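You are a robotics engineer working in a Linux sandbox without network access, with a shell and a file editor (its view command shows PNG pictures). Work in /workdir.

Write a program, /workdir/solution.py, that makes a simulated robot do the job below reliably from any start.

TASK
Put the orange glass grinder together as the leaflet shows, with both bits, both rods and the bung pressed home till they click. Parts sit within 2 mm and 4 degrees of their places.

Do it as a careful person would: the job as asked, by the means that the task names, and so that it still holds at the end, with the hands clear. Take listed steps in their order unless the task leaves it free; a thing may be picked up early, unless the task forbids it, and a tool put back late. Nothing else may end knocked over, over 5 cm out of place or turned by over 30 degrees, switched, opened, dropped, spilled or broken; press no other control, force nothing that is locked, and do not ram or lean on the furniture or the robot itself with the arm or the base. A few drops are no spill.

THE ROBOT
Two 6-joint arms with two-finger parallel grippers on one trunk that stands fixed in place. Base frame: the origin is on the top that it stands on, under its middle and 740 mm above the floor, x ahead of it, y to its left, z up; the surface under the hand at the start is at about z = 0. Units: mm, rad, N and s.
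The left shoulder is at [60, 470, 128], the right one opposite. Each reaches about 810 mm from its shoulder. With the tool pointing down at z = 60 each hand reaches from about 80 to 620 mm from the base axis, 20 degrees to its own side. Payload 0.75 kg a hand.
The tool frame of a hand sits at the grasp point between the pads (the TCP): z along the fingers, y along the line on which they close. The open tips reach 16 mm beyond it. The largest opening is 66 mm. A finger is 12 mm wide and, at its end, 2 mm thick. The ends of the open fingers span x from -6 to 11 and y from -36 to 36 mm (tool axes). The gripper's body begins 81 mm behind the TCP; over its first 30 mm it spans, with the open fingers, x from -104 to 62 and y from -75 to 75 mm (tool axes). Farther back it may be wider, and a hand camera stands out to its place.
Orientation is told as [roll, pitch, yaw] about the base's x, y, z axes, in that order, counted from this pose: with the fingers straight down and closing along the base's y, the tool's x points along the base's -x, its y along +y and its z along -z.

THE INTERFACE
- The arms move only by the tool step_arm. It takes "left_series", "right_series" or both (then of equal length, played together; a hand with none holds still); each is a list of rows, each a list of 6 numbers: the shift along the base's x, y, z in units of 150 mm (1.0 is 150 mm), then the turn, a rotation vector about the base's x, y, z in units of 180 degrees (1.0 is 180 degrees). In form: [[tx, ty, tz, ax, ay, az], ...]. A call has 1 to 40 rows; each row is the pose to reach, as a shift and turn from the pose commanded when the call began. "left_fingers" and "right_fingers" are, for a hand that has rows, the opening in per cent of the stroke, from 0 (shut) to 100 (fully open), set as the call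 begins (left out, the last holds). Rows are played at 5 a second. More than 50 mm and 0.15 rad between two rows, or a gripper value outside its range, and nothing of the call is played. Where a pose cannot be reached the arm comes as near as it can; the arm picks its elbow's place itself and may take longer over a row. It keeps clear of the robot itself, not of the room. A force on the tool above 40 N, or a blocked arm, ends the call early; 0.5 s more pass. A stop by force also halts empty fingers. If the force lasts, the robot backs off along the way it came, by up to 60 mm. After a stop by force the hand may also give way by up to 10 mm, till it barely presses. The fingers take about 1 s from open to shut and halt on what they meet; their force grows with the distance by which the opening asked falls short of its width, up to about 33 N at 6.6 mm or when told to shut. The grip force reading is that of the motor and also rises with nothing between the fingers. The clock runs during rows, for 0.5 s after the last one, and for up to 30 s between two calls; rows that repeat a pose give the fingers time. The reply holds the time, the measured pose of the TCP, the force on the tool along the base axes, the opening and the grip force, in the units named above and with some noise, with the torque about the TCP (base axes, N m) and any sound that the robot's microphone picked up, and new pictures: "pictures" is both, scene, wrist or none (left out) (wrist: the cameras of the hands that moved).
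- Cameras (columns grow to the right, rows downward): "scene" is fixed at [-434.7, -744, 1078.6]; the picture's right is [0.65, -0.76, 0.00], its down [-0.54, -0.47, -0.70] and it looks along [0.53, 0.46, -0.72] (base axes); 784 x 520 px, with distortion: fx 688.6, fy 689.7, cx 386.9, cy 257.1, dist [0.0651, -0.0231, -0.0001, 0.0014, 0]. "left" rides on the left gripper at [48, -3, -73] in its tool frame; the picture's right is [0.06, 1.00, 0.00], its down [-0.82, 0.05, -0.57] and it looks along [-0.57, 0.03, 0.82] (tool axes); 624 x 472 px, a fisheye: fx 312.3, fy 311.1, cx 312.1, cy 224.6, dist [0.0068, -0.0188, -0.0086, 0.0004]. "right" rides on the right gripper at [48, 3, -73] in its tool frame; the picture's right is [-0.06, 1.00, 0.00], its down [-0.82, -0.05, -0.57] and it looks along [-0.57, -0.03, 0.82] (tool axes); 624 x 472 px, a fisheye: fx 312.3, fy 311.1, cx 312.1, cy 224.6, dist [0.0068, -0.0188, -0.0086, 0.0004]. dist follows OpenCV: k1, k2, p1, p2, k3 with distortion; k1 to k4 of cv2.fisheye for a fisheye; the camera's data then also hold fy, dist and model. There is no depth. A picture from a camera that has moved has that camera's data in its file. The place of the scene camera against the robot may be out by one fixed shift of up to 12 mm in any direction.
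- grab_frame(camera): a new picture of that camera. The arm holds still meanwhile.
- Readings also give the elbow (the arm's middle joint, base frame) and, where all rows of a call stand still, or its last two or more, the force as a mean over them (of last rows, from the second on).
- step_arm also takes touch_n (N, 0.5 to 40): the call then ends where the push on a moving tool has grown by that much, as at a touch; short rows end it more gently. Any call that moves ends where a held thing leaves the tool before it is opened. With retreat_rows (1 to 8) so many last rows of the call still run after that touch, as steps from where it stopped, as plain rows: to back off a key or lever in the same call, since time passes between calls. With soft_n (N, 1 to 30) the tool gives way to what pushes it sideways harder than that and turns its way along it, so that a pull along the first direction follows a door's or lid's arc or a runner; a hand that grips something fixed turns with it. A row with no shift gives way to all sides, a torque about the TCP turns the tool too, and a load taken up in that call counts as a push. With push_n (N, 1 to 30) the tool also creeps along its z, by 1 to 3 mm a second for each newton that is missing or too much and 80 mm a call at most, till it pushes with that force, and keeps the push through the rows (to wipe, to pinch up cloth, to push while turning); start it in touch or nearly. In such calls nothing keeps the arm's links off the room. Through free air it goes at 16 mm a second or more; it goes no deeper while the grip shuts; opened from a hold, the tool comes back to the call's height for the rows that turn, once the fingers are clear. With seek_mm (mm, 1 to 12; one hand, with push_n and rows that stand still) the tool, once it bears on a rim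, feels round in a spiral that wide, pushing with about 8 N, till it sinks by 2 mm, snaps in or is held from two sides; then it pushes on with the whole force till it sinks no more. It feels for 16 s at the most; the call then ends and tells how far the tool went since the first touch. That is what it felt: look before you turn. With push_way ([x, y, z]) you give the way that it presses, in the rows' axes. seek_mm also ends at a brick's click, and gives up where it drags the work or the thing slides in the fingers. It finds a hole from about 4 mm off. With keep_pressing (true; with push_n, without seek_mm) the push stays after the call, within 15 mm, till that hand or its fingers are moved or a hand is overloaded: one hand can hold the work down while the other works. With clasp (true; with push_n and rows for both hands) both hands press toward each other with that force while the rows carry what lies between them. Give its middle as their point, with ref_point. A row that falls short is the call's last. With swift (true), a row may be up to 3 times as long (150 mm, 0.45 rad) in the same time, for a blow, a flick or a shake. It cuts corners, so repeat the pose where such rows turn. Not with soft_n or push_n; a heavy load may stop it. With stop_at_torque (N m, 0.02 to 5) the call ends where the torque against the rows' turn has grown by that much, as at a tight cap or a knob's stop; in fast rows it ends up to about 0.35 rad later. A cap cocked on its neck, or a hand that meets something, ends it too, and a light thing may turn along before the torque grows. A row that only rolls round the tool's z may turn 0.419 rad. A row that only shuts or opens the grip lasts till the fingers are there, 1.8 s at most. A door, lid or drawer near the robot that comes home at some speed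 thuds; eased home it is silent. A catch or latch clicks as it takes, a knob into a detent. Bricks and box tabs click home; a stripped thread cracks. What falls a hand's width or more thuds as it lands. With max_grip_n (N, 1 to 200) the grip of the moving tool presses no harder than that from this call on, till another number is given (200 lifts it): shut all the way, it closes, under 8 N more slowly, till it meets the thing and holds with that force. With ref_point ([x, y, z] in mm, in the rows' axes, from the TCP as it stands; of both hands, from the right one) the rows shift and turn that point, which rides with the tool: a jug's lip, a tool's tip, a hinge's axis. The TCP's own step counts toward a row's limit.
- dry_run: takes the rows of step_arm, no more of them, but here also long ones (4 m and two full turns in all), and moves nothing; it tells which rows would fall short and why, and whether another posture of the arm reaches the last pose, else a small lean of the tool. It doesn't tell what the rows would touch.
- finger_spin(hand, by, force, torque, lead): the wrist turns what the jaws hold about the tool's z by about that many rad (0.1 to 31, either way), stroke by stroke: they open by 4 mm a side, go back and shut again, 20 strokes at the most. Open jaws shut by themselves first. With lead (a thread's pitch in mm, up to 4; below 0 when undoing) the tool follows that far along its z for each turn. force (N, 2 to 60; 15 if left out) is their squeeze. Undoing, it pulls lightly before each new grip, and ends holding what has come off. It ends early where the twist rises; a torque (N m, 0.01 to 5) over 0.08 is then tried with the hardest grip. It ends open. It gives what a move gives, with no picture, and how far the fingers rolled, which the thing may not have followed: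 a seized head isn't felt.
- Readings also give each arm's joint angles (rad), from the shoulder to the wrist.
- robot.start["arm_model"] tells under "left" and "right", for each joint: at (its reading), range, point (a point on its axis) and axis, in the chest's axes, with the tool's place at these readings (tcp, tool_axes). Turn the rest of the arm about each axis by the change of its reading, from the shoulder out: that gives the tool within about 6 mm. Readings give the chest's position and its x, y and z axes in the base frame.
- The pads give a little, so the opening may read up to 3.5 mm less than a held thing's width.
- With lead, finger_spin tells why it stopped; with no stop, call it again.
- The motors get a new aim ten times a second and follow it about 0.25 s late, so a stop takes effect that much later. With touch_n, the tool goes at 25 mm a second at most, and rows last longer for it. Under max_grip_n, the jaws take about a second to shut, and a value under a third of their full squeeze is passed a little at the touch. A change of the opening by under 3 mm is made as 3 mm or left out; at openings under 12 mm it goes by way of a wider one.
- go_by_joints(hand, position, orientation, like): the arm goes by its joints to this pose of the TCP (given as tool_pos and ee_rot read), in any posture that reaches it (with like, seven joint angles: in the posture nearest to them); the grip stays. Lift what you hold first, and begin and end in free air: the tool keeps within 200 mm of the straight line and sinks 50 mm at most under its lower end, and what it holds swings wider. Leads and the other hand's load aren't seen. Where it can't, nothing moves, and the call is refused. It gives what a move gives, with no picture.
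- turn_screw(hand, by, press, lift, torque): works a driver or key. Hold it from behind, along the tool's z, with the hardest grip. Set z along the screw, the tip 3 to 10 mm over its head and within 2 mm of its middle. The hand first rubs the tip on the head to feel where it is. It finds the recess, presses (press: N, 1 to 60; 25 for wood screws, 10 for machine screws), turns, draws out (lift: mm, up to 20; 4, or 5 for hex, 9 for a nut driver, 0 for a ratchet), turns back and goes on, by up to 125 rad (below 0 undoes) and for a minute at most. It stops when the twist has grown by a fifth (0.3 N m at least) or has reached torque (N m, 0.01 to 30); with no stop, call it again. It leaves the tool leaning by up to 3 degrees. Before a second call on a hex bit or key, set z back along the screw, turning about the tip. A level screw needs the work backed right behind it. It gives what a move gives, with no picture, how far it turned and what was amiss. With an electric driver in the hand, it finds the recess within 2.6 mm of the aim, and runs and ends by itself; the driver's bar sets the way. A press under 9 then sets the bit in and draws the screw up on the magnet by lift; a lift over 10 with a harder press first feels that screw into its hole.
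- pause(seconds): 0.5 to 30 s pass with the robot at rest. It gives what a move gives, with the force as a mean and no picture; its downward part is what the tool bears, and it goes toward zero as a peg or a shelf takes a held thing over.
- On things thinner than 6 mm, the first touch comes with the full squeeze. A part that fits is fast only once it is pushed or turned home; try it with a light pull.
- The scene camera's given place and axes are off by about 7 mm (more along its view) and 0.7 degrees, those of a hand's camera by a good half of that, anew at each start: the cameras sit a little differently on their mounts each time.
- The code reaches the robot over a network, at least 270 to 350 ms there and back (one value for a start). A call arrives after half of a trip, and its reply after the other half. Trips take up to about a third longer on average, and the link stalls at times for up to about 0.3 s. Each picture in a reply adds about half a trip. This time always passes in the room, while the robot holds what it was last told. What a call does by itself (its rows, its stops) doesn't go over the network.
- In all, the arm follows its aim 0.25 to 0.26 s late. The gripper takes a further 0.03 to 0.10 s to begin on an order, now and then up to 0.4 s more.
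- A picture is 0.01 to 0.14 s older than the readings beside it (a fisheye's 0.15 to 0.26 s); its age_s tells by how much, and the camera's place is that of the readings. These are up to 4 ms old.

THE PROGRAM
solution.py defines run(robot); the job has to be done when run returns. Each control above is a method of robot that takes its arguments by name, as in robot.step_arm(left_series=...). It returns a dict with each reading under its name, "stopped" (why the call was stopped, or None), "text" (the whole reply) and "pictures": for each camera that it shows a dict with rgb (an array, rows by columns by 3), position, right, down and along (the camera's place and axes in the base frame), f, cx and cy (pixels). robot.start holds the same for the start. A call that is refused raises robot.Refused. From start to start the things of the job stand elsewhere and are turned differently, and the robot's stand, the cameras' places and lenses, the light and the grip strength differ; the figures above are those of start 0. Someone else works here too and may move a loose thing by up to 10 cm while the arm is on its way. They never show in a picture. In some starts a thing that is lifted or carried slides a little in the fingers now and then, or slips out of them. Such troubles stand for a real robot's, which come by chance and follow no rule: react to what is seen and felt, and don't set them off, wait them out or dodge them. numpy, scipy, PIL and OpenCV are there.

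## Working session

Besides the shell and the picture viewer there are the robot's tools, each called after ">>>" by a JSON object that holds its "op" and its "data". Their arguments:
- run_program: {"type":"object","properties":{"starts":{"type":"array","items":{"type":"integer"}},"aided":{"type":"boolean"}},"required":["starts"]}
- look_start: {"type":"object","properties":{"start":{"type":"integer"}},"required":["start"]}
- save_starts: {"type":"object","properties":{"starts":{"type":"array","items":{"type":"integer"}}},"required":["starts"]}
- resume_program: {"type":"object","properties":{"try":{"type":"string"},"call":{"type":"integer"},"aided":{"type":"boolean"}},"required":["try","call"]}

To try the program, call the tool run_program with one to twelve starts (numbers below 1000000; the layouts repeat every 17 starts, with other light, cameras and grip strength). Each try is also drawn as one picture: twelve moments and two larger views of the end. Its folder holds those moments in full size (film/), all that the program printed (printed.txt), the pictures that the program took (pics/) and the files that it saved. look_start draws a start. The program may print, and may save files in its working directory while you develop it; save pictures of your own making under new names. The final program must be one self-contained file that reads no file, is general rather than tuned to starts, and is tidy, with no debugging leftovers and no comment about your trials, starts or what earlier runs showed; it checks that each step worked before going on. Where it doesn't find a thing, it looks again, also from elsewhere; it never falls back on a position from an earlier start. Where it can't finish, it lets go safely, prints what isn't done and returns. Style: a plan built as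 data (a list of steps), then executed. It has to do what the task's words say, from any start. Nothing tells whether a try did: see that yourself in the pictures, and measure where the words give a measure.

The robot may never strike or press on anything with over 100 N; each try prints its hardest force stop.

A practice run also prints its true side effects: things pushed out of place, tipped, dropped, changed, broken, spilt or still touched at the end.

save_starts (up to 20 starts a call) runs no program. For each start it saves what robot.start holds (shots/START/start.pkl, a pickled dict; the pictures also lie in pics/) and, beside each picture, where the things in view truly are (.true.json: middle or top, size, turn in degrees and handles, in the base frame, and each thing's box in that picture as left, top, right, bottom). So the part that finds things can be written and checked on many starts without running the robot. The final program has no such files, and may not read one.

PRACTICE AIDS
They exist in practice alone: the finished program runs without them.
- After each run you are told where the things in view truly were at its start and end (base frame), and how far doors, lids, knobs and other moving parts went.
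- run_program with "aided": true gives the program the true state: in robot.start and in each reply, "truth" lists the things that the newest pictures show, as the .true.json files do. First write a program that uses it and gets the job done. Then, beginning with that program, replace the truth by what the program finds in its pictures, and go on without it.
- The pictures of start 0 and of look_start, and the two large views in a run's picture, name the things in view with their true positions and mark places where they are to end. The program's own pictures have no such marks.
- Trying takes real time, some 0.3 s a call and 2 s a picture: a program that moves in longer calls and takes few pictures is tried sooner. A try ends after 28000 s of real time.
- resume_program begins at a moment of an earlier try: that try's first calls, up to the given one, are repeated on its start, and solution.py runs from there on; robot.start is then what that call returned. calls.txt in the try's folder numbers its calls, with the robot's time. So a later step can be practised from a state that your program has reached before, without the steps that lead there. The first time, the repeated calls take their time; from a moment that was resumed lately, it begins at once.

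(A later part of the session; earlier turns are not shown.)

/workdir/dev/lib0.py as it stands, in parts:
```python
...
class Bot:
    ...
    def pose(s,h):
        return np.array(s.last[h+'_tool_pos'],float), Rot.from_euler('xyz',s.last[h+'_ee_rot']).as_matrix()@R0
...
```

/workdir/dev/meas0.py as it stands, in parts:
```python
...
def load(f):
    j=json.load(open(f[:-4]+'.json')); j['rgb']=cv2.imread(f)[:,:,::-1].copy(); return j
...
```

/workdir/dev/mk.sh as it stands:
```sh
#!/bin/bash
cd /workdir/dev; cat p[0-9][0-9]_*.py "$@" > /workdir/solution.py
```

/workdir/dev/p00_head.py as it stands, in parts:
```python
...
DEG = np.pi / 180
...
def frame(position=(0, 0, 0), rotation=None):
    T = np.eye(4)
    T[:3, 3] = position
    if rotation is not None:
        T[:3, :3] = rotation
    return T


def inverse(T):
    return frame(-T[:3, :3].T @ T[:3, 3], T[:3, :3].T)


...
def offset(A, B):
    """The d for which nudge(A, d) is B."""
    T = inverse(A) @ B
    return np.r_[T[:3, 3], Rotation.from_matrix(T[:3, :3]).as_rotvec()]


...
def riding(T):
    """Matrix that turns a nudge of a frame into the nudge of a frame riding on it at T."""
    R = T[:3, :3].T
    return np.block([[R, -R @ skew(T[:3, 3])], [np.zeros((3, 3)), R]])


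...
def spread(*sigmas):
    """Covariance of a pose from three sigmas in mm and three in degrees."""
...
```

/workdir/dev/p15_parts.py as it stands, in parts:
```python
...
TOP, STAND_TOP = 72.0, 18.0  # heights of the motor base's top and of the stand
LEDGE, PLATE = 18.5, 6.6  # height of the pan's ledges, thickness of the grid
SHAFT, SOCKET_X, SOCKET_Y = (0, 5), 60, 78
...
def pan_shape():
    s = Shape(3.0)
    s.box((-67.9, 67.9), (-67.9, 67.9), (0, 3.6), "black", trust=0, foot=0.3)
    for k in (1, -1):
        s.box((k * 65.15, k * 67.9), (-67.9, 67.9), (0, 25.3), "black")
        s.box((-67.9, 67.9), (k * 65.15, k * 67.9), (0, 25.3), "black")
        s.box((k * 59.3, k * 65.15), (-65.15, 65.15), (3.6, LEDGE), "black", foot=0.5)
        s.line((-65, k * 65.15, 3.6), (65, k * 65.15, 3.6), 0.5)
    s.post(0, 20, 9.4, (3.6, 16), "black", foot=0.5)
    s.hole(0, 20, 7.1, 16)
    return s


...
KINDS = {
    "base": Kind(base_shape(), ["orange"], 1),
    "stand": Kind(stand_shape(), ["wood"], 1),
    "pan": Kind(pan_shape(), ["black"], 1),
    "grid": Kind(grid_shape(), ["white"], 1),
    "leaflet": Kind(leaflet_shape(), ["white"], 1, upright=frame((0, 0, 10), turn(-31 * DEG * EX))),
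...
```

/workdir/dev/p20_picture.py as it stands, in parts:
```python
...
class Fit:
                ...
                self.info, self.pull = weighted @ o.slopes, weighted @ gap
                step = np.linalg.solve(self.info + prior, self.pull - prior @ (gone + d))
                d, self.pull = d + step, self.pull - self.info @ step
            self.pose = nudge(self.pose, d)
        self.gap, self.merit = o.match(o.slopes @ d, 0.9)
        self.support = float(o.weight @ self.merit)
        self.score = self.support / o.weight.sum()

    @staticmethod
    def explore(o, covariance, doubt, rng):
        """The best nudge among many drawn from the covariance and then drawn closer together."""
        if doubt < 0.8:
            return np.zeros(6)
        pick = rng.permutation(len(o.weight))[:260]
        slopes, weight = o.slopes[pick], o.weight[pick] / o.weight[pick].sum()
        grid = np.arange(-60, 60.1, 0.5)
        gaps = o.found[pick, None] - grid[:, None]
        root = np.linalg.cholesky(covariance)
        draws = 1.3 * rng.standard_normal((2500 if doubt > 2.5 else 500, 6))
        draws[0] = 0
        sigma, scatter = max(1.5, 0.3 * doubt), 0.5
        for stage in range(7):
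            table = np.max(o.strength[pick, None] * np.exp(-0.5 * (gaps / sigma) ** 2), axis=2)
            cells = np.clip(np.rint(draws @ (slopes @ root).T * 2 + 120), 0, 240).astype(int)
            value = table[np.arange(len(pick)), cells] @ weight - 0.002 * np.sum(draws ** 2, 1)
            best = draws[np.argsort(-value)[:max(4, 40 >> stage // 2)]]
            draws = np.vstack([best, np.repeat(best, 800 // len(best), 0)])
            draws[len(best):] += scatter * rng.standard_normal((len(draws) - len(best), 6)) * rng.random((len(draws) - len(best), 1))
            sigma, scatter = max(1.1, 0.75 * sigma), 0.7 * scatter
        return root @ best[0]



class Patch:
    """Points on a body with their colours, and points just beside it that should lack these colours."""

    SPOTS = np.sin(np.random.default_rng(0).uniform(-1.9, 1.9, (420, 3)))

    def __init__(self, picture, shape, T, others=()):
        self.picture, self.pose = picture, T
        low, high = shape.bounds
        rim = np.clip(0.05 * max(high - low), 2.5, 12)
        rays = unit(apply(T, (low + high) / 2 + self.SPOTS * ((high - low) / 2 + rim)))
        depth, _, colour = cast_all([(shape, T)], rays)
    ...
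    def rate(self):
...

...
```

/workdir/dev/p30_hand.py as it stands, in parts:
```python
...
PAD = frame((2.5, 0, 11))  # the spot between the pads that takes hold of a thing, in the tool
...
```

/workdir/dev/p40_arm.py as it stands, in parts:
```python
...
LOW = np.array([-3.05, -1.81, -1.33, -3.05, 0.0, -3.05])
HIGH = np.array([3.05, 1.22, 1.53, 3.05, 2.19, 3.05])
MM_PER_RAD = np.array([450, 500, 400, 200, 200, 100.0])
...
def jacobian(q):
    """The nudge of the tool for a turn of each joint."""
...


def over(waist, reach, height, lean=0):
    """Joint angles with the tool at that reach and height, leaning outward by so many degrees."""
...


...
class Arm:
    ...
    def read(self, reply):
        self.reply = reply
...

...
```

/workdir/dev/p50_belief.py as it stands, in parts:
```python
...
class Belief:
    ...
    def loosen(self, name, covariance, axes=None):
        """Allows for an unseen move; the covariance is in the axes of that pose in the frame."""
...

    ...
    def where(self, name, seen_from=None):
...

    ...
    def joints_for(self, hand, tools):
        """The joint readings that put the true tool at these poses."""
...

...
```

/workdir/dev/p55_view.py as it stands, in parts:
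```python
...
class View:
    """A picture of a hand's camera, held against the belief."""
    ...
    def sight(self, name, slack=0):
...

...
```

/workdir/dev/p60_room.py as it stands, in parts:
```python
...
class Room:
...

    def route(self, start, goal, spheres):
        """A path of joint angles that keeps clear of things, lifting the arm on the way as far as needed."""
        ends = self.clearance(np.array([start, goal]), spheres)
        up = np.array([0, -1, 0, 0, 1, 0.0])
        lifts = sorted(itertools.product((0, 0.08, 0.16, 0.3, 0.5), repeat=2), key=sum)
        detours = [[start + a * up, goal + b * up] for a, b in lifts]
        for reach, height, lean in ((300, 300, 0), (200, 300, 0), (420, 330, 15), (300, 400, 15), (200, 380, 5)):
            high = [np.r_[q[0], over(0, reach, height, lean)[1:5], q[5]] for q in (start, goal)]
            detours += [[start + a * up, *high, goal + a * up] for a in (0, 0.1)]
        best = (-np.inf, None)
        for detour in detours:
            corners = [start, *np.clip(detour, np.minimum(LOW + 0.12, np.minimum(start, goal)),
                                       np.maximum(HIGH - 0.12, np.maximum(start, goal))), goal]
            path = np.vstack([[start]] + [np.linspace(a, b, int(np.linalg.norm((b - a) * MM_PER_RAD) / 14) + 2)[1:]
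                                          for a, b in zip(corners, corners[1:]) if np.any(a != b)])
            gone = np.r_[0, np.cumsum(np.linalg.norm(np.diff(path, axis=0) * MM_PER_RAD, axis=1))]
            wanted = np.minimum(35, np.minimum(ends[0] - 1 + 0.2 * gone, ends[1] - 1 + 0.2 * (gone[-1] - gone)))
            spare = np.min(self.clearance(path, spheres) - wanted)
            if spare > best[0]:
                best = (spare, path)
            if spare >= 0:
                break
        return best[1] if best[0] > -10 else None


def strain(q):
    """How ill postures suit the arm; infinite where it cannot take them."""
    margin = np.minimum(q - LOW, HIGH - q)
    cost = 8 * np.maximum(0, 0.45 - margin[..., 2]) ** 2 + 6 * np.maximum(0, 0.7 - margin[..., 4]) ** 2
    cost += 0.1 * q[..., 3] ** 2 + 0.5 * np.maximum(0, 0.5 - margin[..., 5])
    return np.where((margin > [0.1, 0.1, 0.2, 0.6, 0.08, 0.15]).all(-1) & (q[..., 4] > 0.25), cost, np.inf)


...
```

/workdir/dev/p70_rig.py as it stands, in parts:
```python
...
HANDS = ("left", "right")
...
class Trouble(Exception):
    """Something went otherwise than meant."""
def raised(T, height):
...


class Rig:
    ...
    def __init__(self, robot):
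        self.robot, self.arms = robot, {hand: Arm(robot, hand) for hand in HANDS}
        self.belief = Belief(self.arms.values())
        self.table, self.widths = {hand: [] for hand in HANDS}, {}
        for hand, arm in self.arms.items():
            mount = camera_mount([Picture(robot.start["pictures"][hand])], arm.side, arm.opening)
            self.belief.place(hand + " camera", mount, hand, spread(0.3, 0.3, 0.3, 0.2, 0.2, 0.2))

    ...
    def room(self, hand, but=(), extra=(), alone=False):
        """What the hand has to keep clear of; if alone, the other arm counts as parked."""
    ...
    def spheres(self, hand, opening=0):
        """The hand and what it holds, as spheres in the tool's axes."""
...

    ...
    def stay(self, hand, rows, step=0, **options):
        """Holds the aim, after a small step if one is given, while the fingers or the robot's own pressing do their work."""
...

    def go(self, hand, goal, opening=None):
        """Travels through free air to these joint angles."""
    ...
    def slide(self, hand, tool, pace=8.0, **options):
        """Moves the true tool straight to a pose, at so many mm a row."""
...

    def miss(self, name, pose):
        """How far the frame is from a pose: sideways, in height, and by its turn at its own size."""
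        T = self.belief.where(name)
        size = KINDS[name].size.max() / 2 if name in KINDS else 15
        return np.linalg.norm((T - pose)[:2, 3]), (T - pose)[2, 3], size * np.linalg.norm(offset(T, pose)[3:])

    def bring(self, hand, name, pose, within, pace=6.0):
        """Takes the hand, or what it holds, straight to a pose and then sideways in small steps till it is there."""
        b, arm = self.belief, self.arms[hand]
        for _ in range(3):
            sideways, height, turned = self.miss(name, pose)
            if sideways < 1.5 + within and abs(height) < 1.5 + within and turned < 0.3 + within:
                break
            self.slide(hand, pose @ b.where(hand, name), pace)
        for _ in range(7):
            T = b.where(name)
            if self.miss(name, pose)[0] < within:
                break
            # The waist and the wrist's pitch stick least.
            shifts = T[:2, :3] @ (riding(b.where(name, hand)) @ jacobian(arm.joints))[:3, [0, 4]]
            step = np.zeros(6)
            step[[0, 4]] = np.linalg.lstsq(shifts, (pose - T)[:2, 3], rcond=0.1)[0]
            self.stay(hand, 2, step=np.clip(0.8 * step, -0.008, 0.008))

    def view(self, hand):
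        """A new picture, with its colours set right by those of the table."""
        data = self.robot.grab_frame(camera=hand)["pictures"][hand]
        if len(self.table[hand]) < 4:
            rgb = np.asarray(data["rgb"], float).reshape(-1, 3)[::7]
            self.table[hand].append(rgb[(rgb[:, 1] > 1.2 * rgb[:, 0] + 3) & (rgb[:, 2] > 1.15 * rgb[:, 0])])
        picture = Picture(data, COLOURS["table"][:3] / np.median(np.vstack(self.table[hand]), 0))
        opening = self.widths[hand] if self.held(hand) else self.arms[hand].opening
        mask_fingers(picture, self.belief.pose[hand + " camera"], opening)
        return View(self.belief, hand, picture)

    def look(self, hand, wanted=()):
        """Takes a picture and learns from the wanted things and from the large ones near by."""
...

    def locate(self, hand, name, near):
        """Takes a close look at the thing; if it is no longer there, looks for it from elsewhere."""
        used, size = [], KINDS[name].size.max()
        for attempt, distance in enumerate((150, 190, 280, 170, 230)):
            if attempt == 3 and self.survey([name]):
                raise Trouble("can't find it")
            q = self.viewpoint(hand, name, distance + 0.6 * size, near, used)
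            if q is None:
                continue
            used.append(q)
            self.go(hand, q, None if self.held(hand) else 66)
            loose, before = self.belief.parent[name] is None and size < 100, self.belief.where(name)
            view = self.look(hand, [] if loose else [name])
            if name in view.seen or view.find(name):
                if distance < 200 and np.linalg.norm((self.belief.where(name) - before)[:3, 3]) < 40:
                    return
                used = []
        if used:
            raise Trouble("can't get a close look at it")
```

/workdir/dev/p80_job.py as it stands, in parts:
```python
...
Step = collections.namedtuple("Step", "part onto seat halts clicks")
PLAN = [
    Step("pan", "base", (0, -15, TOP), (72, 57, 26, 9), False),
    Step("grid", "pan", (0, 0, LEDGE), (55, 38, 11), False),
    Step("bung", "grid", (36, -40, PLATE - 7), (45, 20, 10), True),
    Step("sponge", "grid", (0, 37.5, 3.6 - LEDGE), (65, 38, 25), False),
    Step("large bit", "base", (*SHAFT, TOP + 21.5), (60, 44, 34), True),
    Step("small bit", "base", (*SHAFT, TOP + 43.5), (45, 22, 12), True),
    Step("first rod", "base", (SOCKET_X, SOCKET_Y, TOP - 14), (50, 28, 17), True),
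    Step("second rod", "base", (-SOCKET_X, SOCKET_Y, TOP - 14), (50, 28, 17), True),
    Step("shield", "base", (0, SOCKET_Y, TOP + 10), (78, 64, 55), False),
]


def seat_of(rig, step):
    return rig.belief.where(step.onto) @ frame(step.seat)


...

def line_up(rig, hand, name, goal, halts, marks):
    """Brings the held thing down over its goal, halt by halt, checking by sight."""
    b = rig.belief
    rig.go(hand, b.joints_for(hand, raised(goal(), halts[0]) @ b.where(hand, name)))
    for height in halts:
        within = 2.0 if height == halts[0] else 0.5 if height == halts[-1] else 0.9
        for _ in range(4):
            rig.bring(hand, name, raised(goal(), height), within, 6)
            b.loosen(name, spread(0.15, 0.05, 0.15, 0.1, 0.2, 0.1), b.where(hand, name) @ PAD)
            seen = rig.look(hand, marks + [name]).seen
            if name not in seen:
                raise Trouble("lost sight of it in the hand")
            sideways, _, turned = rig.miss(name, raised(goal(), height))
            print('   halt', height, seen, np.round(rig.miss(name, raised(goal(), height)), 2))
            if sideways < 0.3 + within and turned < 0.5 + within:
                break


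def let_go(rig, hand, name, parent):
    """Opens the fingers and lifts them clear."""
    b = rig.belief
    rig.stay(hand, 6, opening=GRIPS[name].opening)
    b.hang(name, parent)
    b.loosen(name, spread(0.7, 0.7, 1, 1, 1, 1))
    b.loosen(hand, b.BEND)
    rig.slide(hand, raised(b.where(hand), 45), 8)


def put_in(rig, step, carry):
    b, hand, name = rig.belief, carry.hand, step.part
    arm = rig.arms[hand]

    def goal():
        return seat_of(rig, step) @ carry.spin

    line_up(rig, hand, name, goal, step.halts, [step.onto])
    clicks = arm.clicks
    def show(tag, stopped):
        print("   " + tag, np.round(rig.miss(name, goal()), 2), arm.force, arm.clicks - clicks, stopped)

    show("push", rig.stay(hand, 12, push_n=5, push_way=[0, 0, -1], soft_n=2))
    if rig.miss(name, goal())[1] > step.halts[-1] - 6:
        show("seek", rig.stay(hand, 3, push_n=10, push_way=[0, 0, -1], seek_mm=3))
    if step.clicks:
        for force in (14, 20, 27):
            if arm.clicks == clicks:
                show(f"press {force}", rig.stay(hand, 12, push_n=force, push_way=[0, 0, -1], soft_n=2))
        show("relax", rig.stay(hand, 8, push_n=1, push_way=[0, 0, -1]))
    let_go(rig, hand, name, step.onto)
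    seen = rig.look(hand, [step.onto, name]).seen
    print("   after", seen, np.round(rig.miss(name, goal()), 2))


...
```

View /workdir/tmp/a.png

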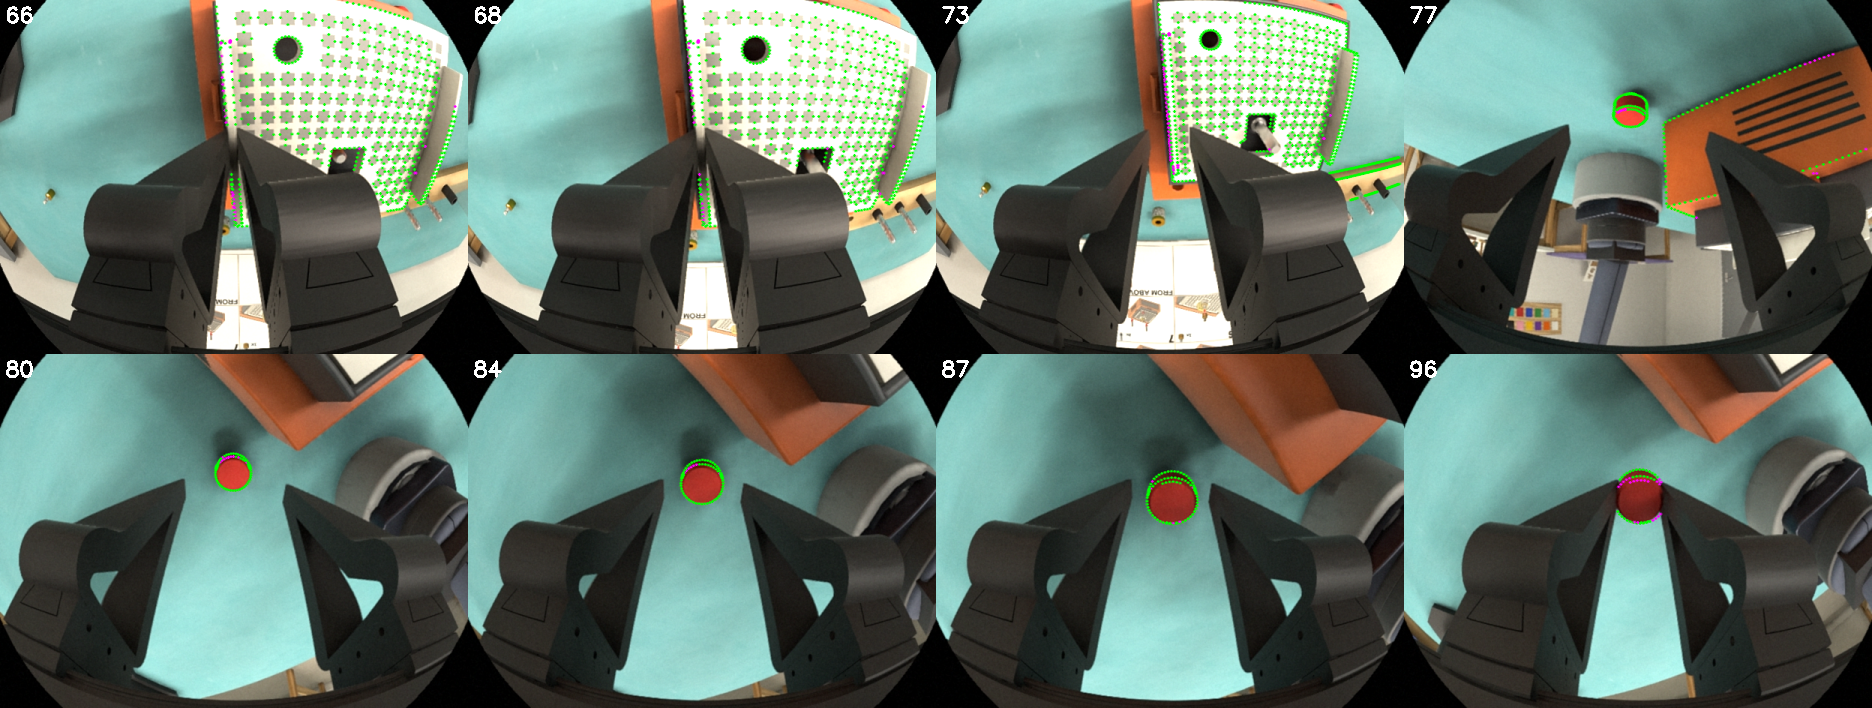

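```bash
cd /workdir/dev && export OMP_NUM_THREADS=1 && cat > tr.py <<'EOF'
"""tr.py RUN [calls...] : true places in the base's axes, from an aided log"""
from core import *
import sys
L=pickle.load(open(f'/workdir/runs/{sys.argv[1]}/log.pkl','rb')); want=[int(a) for a in sys.argv[2:]] or [len(L['log'])]
last={t['name']+str(i if 'rod' in t['name'] else ''):t for i,t in enumerate(L['start']['truth'])}
for i,(n,k,r) in enumerate(L['log'],1):
    if r.get('truth') and n=='grab_frame':
        for j,t in enumerate(r['truth']): last[t['name']]={**t,'call':i}
    if i in want:
        print('call',i)
        for nm,t in last.items():
            if t.get('call',0)>=i-3: print('  ',{k:v for k,v in t.items() if 'box' not in k})
EOF
python tr.py 014_start2 73 96
```

```text
call 73
   {'name': 'grinder motor base', 'centre': [194.0, -37.0, 63.0], 'size': [170.0, 190.0, 126.0], 'yaw': -91.0, 'tilt': 0, 'foot_top_z': [0.0, 126.0], 'call': 73}
   {'name': 'grinder water pan', 'centre': [179.0, -38.0, 85.0], 'size': [136.0, 136.0, 26.0], 'yaw': -90.0, 'tilt': 0, 'foot_top_z': [72.0, 98.0], 'call': 73}
   {'name': 'grinder work grid', 'centre': [178.0, -38.0, 103.0], 'size': [129.0, 129.0, 23.0], 'yaw': -90.0, 'tilt': 0, 'foot_top_z': [91.0, 114.0], 'call': 73}
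   {'name': 'wick sponge', 'centre': [283.0, -161.0, 23.0], 'size': [26.0, 13.0, 46.0], 'yaw': -172.0, 'tilt': 0, 'foot_top_z': [0.0, 46.0], 'call': 73}
   {'name': 'splash shield', 'centre': [343.0, 319.0, 69.0], 'size': [138.0, 18.0, 102.0], 'yaw': -84.0, 'tilt': 0, 'foot_top_z': [18.0, 120.0], 'call': 73}
   {'name': 'large grinding bit', 'centre': [381.0, -130.0, 11.0], 'size': [19.0, 19.0, 22.0], 'yaw': -25.0, 'tilt': 0, 'foot_top_z': [0.0, 22.0], 'call': 73}
   {'name': 'small grinding bit', 'centre': [313.0, -421.0, 15.0], 'size': [14.0, 14.0, 29.0], 'yaw': 36.0, 'tilt': 0, 'foot_top_z': [0.0, 29.0], 'call': 73}
   {'name': 'filler bung', 'centre': [99.0, 83.0, 10.0], 'size': [22.0, 22.0, 19.0], 'yaw': 7.0, 'tilt': 0, 'foot_top_z': [0.0, 19.0], 'call': 73}
   {'name': 'draining stand', 'centre': [352.0, 240.0, 16.0], 'size': [340.0, 60.0, 32.0], 'yaw': -84.0, 'tilt': 0, 'foot_top_z': [0.0, 32.0], 'call': 73}
   {'name': 'grinder leaflet', 'centre': [550.0, -119.0, 133.0], 'size': [420.0, 193.0, 265.0], 'yaw': -93.0, 'tilt': 0, 'foot_top_z': [0.0, 265.0], 'call': 73}
   {'name': 'shield rod', 'centre': [361.0, 150.0, 42.0], 'size': [16.0, 16.0, 75.0], 'yaw': -84.0, 'tilt': 0, 'foot_top_z': [4.0, 79.0], 'call': 73}
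call 96
   {'name': 'grinder motor base', 'centre': [194.0, -37.0, 63.0], 'size': [170.0, 190.0, 126.0], 'yaw': -91.0, 'tilt': 0, 'foot_top_z': [0.0, 126.0], 'call': 96}
   {'name': 'grinder water pan', 'centre': [179.0, -38.0, 85.0], 'size': [136.0, 136.0, 26.0], 'yaw': -90.0, 'tilt': 0, 'foot_top_z': [72.0, 98.0], 'call': 96}
   {'name': 'grinder work grid', 'centre': [178.0, -38.0, 103.0], 'size': [129.0, 129.0, 23.0], 'yaw': -90.0, 'tilt': 0, 'foot_top_z': [91.0, 114.0], 'call': 96}
   {'name': 'splash shield', 'centre': [343.0, 319.0, 69.0], 'size': [138.0, 18.0, 102.0], 'yaw': -84.0, 'tilt': 0, 'foot_top_z': [18.0, 120.0], 'call': 96}
   {'name': 'large grinding bit', 'centre': [381.0, -130.0, 11.0], 'size': [19.0, 19.0, 22.0], 'yaw': -25.0, 'tilt': 0, 'foot_top_z': [0.0, 22.0], 'call': 96}
   {'name': 'small grinding bit', 'centre': [313.0, -421.0, 15.0], 'size': [14.0, 14.0, 29.0], 'yaw': 36.0, 'tilt': 0, 'foot_top_z': [0.0, 29.0], 'call': 96}
   {'name': 'filler bung', 'centre': [98.0, 87.0, 52.0], 'size': [22.0, 22.0, 19.0], 'yaw': 7.0, 'tilt': 0, 'foot_top_z': [43.0, 62.0], 'call': 96}
   {'name': 'draining stand', 'centre': [352.0, 240.0, 16.0], 'size': [340.0, 60.0, 32.0], 'yaw': -84.0, 'tilt': 0, 'foot_top_z': [0.0, 32.0], 'call': 96}
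   {'name': 'shield rod', 'centre': [361.0, 150.0, 42.0], 'size': [16.0, 16.0, 75.0], 'yaw': -84.0, 'tilt': 0, 'foot_top_z': [4.0, 79.0], 'call': 96}
```

```bash
cd /workdir/dev && python - <<'EOF'
s=open('p15_parts.py').read()
s=s.replace("LEDGE, PLATE = 18.5, 6.6","LEDGE, PLATE = 19.0, 6.6").replace("(3.6, LEDGE), \"black\"","(3.6, LEDGE - 0.5), \"black\"")
open('p15_parts.py','w').write(s)

s=open('p60_room.py').read()
i=s.index("    def route("); j=s.index("def strain(")
s=s[:i]+'''    @staticmethod
    def detours(start, goal):
        """Corners for a way from start to goal: first the plain ones, then ones drawn at random."""
        up, rng = np.array([0, -1, 0, 0, 1, 0.0]), np.random.default_rng(0)
        for a, b in sorted(itertools.product((0, 0.08, 0.16, 0.3, 0.5), repeat=2), key=sum):
            yield [start + a * up, goal + b * up]
        for (reach, height, lean), a in itertools.product(((300, 300, 0), (200, 300, 0), (420, 330, 15), (200, 380, 5)), (0, 0.1)):
            yield [start + a * up, *[np.r_[q[0], over(0, reach, height, lean)[1:5], q[5]] for q in (start, goal)], goal + a * up]
        for _ in range(250):
            high = over(0, rng.uniform(200, 450), rng.uniform(230, 380), rng.uniform(0, 25))
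            high[0] = start[0] + rng.random() * (goal[0] - start[0]) + rng.normal(0, 0.35)
            a, b = rng.choice((0, 0.08, 0.16, 0.3), 2)
            yield [start + a * up, np.r_[high[:5], start[5]], np.r_[high[:5], goal[5]], goal + b * up]

    def route(self, start, goal, spheres):
        """A path of joint angles that keeps clear of things, or None."""
        ends = self.clearance(np.array([start, goal]), spheres)
        low, high = np.minimum(LOW + 0.12, np.minimum(start, goal)), np.maximum(HIGH - 0.12, np.maximum(start, goal))
        best = (-np.inf, None)
        for count, detour in enumerate(self.detours(start, goal)):
            corners = [start, *np.clip(detour, low, high), goal]
            path = np.vstack([[start]] + [np.linspace(a, b, int(np.linalg.norm((b - a) * MM_PER_RAD) / 14) + 2)[1:]
                                          for a, b in zip(corners, corners[1:]) if np.any(a != b)])
            gone = np.r_[0, np.cumsum(np.linalg.norm(np.diff(path, axis=0) * MM_PER_RAD, axis=1))]
            wanted = np.minimum(35, np.minimum(ends[0] - 1 + 0.2 * gone, ends[1] - 1 + 0.2 * (gone[-1] - gone)))
            clearance = self.clearance(path, spheres)
            spare = np.min(clearance - wanted)
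            if spare > best[0] and clearance.min() > min(*ends, 12) - 4:
                best = (spare, path)
            if best[0] >= -0.1 * max(0, count - 30):
                break
        return best[1]


'''+s[j:]
s=s.replace("cost += 0.1 * q[..., 3] ** 2 + 0.5","cost += 0.1 * q[..., 3] ** 2 + 0.02 * q[..., 5] ** 2 + 0.5")
open('p60_room.py','w').write(s)

s=open('p70_rig.py').read()
i=s.index("    def miss("); j=s.index("    def view(")
s=s[:i]+'''    def miss(self, name, pose):
        """How far the frame is from a pose: sideways and upward in mm, and turned in degrees."""
        T = self.belief.where(name)
        return np.linalg.norm((T - pose)[:2, 3]), (T - pose)[2, 3], np.linalg.norm(offset(T, pose)[3:]) / DEG

    def bring(self, hand, name, pose, within, pace=6.0):
        """Takes the hand, or what it holds, straight to a pose and then sideways in small steps till it is there."""
        b, arm, fine = self.belief, self.arms[hand], [0, 4, 5]  # the joints that stick least
        for _ in range(3):
            sideways, height, turned = self.miss(name, pose)
            if sideways < 2 + within and abs(height) < 2 + within and turned < 0.6 + 0.5 * within:
                break
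            self.slide(hand, pose @ b.where(hand, name), pace)
        lever = KINDS[name].size.max() / 2 if name in KINDS and KINDS[name].repeats else 10
        for _ in range(6):
            T = b.where(name)
            weights = np.zeros((3, 6))
            weights[:2, :3], weights[2, 3:] = T[:2, :3], lever * T[2, :3]
            error = weights @ offset(T, pose)
            if np.linalg.norm(error) < within:
                break
            step = np.zeros(6)
            step[fine] = np.linalg.lstsq((weights @ riding(b.where(name, hand)) @ jacobian(arm.joints))[:, fine], error, rcond=0.01)[0]
            self.stay(hand, 2, step=np.clip(0.8 * step, -0.008, 0.008))

'''+s[j:]
s=s.replace('''        return View(self.belief, hand, picture)
''','''        self.pictures[hand] = picture
        return View(self.belief, hand, picture)
''').replace("self.table, self.widths = {hand: [] for hand in HANDS}, {}","self.table, self.widths, self.pictures = {hand: [] for hand in HANDS}, {}, {}")
s=s.replace('''    def locate(''','''    def vantage(self, hand, name, tool):
        """Joint angles that put the tool as near that pose as gives a fair view of the thing past what the hand holds."""
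        b, held, rated = self.belief, self.held(hand), []
        shifts = np.array(list(itertools.product(range(-120, 121, 30), range(-120, 121, 30), (0, 40))))
        tools = np.array([frame(shift) @ tool for shift in shifts])
        q = b.joints_for(hand, tools)
        costs = np.linalg.norm(shifts, axis=1) / 200 + 0.2 * strain(q)
        costs += np.where(self.room(hand).clearance(q, self.spheres(hand)) > np.where(shifts.any(1), 15, -np.inf), 0, np.inf)
        for i in np.argsort(costs):
            if rated and costs[i] >= min(rated)[0]:
                break
            back = inverse(tools[i] @ b.pose[hand + " camera"])
            load = [(KINDS[held].shape, b.where(held, hand + " camera"))]
            share = Patch(self.pictures[hand], KINDS[name].shape, back @ b.where(name), load).rate()[2]
            rated.append((costs[i] + 3 * max(0, 0.4 - share), i))
        return q[min(rated)[1]]

    def locate(''')
open('p70_rig.py','w').write(s)

s=open('p80_job.py').read()
i=s.index("PLAN = ["); j=s.index("def seat_of")
s=s[:i]+'''PLAN = [
    Step("pan", "base", (0, -15, TOP), (80, 61, 28), False),
    Step("grid", "pan", (0, 0, LEDGE), (60, 42, 13), False),
    Step("bung", "grid", (36, -40, PLATE - 7), (45, 26, 13), True),
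    Step("sponge", "grid", (0, 37.5, 3.6 - LEDGE), (65, 42, 28), False),
    Step("large bit", "base", (*SHAFT, TOP + 21.5), (70, 52, 39), True),
    Step("small bit", "base", (*SHAFT, TOP + 43.5), (48, 30, 17), True),
    Step("first rod", "base", (SOCKET_X, SOCKET_Y, TOP - 14), (52, 33, 20), True),
    Step("second rod", "base", (-SOCKET_X, SOCKET_Y, TOP - 14), (52, 33, 20), True),
    Step("shield", "base", (0, SOCKET_Y, TOP + 10), (85, 69, 57), False),
]


'''+s[j:]
i=s.index("def line_up"); j=s.index("def let_go")
s=s[:i]+'''def line_up(rig, hand, name, goal, halts, marks):
    """Brings the held thing down over its goal, halt by halt, checking by sight."""
    b = rig.belief

    def over_goal():
        return raised(goal(), halts[0]) @ b.where(hand, name)

    for mark in marks:
        rig.go(hand, rig.vantage(hand, mark, over_goal()))
        print('   vantage', np.round(rig.miss(hand, over_goal()), 1), rig.look(hand, [mark, name]).seen)
    rig.go(hand, b.joints_for(hand, over_goal()))
    for height in halts:
        within = 2.0 if height == halts[0] else 0.55 if height == halts[-1] else 0.9
        for _ in range(3):
            rig.bring(hand, name, raised(goal(), height), within, 6)
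            b.loosen(name, spread(0.15, 0.05, 0.15, 0.1, 0.2, 0.1), b.where(hand, name) @ PAD)
            seen = rig.look(hand, marks + [name]).seen
            if name not in seen:
                raise Trouble("lost sight of it in the hand")
            sideways, _, turned = rig.miss(name, raised(goal(), height))
            print('   halt', height, seen, np.round(rig.miss(name, raised(goal(), height)), 2))
            if sideways < 0.3 + within and turned < 0.8 + within:
                break


'''+s[j:]
s=s.replace("step.halts[-1] - 6:","step.halts[-1] - 9:")
open('p80_job.py','w').write(s)
EOF
./mk.sh x_log.py
```

```text
(no output)
```

>>> {"op": "run_program", "data": {"starts": [0,2], "aided": true}}

```text
start 0: the program ran to its end; ended at 143 s after 61 calls; force stops 0; side effects: none; picture: runs/015_start0/film.png
truly, at the start (base frame, mm): grinder motor base middle [259.0, -94.0, 63.0], turned -96.0 degrees; grinder water pan middle [176.0, 179.0, 13.0], turned 2.0 degrees; grinder work grid middle [166.0, -284.0, 12.0], turned 79.0 degrees; wick sponge middle [285.0, -490.0, 23.0], turned 141.0 degrees; splash shield middle [429.0, 251.0, 69.0], turned -90.0 degrees; large grinding bit middle [225.0, -410.0, 11.0], turned 141.0 degrees; small grinding bit middle [273.0, -271.0, 15.0], turned -64.0 degrees; filler bung middle [366.0, -235.0, 10.0], turned -137.0 degrees; shield rod middle [430.0, 131.0, 42.0], turned -90.0 degrees; shield rod middle [430.0, 81.0, 42.0], turned -90.0 degrees; grinder leaflet middle [548.0, -292.0, 133.0], turned -95.0 degrees; draining stand middle [429.0, 171.0, 16.0], turned -90.0 degrees
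truly, at the end (base frame, mm): grinder motor base middle [259.0, -94.0, 63.0], turned -96.0 degrees; grinder water pan middle [244.0, -92.0, 85.0], turned -94.0 degrees; grinder work grid middle [103.0, -299.0, 12.0], turned 78.0 degrees; wick sponge middle [285.0, -490.0, 23.0], turned 141.0 degrees; splash shield middle [429.0, 251.0, 69.0], turned -90.0 degrees; large grinding bit middle [225.0, -410.0, 11.0], turned 141.0 degrees; small grinding bit middle [273.0, -271.0, 15.0], turned -64.0 degrees; shield rod middle [430.0, 131.0, 42.0], turned -90.0 degrees; shield rod middle [430.0, 81.0, 42.0], turned -90.0 degrees; grinder leaflet middle [548.0, -292.0, 133.0], turned -95.0 degrees
[16] pan left 0.24 tilt 15 False
[30]    vantage [68.3 34.8  0.8] ['base', 'pan']
[32]    halt 80 ['pan'] [0.89 1.43 0.22]
[36]    halt 61 ['pan'] [ 0.25 -0.75  0.3 ]
[45]    halt 28 ['pan'] [ 1.11 -5.47  0.14]
[49]    halt 28 ['pan'] [0.49 2.38 0.44]
[50]    push [1.14 5.86 1.58] [  2.9 -12.    4.3] 0 None
[53]    after ['grid', 'pan'] [0.76 0.72 0.8 ]
[57] grid right 0.39 tilt 0 False
[61] TROUBLE grid lost sight of it on the way down

start 2: the program ran to its end; ended at 383 s after 172 calls; force stops 0; side effects: gr bit is still touched; picture: runs/015_start2/film.png
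truly, at the start (base frame, mm): grinder motor base middle [194.0, -37.0, 63.0], turned -91.0 degrees; grinder water pan middle [144.0, 277.0, 13.0], turned -91.0 degrees; grinder work grid middle [139.0, -283.0, 12.0], turned -20.0 degrees; wick sponge middle [283.0, -161.0, 23.0], turned -172.0 degrees; splash shield middle [343.0, 319.0, 69.0], turned -84.0 degrees; large grinding bit middle [381.0, -130.0, 11.0], turned -25.0 degrees; small grinding bit middle [313.0, -421.0, 15.0], turned 36.0 degrees; filler bung middle [99.0, 83.0, 10.0], turned 7.0 degrees; shield rod middle [356.0, 200.0, 42.0], turned -84.0 degrees; shield rod middle [361.0, 150.0, 42.0], turned -84.0 degrees; draining stand middle [352.0, 240.0, 16.0], turned -84.0 degrees; grinder leaflet middle [550.0, -119.0, 133.0], turned -93.0 degrees
truly, at the end (base frame, mm): grinder motor base middle [194.0, -37.0, 63.0], turned -91.0 degrees; grinder water pan middle [179.0, -36.0, 85.0], turned -91.0 degrees; grinder work grid middle [178.0, -36.0, 103.0], turned -91.0 degrees; wick sponge middle [215.0, -36.0, 99.0], turned 89.0 degrees; splash shield middle [343.0, 319.0, 69.0], turned -84.0 degrees; large grinding bit middle [199.0, -37.0, 173.0], turned -72.0 degrees; small grinding bit middle [313.0, -421.0, 15.0], turned 36.0 degrees; filler bung middle [137.0, -71.0, 102.0], turned -66.0 degrees; shield rod middle [356.0, 200.0, 42.0], turned -84.0 degrees; shield rod middle [361.0, 150.0, 42.0], turned -84.0 degrees; draining stand middle [352.0, 240.0, 16.0], turned -84.0 degrees; grinder leaflet middle [550.0, -119.0, 133.0], turned -93.0 degrees
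[14] pan left 0.09 tilt 8 False
[34]    vantage [41.5 -2.4  0.4] ['base', 'pan']
[36]    halt 80 ['base', 'pan'] [1.1  1.65 0.51]
[38]    halt 61 ['base', 'pan'] [0.51 1.01 0.13]
[46]    halt 28 ['base', 'pan'] [0.42 1.29 0.63]
[47]    push [0.47 0.8  1.34] [  5.2 -14.    4.4] 0 None
[50]    after ['base', 'pan'] [ 0.36 -0.01  0.76]
[54] grid right 0.11 tilt 0 False
[69]    vantage [59.  39.2  0.5] ['pan', 'grid']
[71]    halt 60 ['grid'] [0.96 1.78 0.21]
[75]    halt 42 ['grid'] [ 0.68 -2.16  0.43]
[78]    halt 13 ['grid'] [0.13 0.02 0.14]
[79]    push [0.86 0.49 0.56] [-2.2 -4.1  2.9] 0 None
[82]    after ['grid'] [ 0.2  -0.65  0.35]
[86] bung left 0.5 tilt 8 False
[103]    vantage [ 0.1 -3.   0.6] ['grid', 'bung']
[105]    halt 45 ['grid', 'bung'] [0.98 0.77 1.18]
[108]    halt 26 ['grid', 'bung'] [0.38 2.29 0.39]
[112]    halt 13 ['grid', 'bung'] [ 0.07 -4.44  0.45]
[113]    push [0.28 3.07 0.29] [ 0.  -1.2  7.1] 0 None
[114]    press 14 [0.98 0.14 0.67] [ 1.2 -7.2 16.5] 0 None
[115]    press 20 [1.94 0.15 1.83] [ 0.8 -3.2 24.3] 0 None
[116]    press 27 [2.14 0.2  2.33] [-0.2  0.7 28.3] 0 None
[117]    relax [1.65 0.31 1.01] [0.  4.3 9.5] 0 None
[120]    after ['grid', 'bung'] [0.47 0.91 1.77]
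[124] sponge right 0.09 tilt 8 False
[138]    vantage [1.7 3.5 0.6] ['stand', 'grid', 'sponge']
[139]    halt 65 ['stand', 'grid', 'sponge'] [1.11 3.36 0.41]
[141]    halt 42 ['stand', 'grid', 'sponge'] [ 0.31 -1.    0.31]
[144]    halt 28 ['stand', 'grid', 'sponge'] [ 0.35 -0.38  0.32]
[145]    push [ 0.59 -0.67  0.69] [-0.6  1.9  9.1] 0 None
[148]    after ['stand', 'grid', 'sponge'] [ 0.42 -0.06  0.62]
[151] large bit right 0.1 tilt 0 False
[170]    vantage [2.3 0.2 0.2] ['grid', 'stand']
[172] TROUBLE large bit lost sight of it in the hand
```

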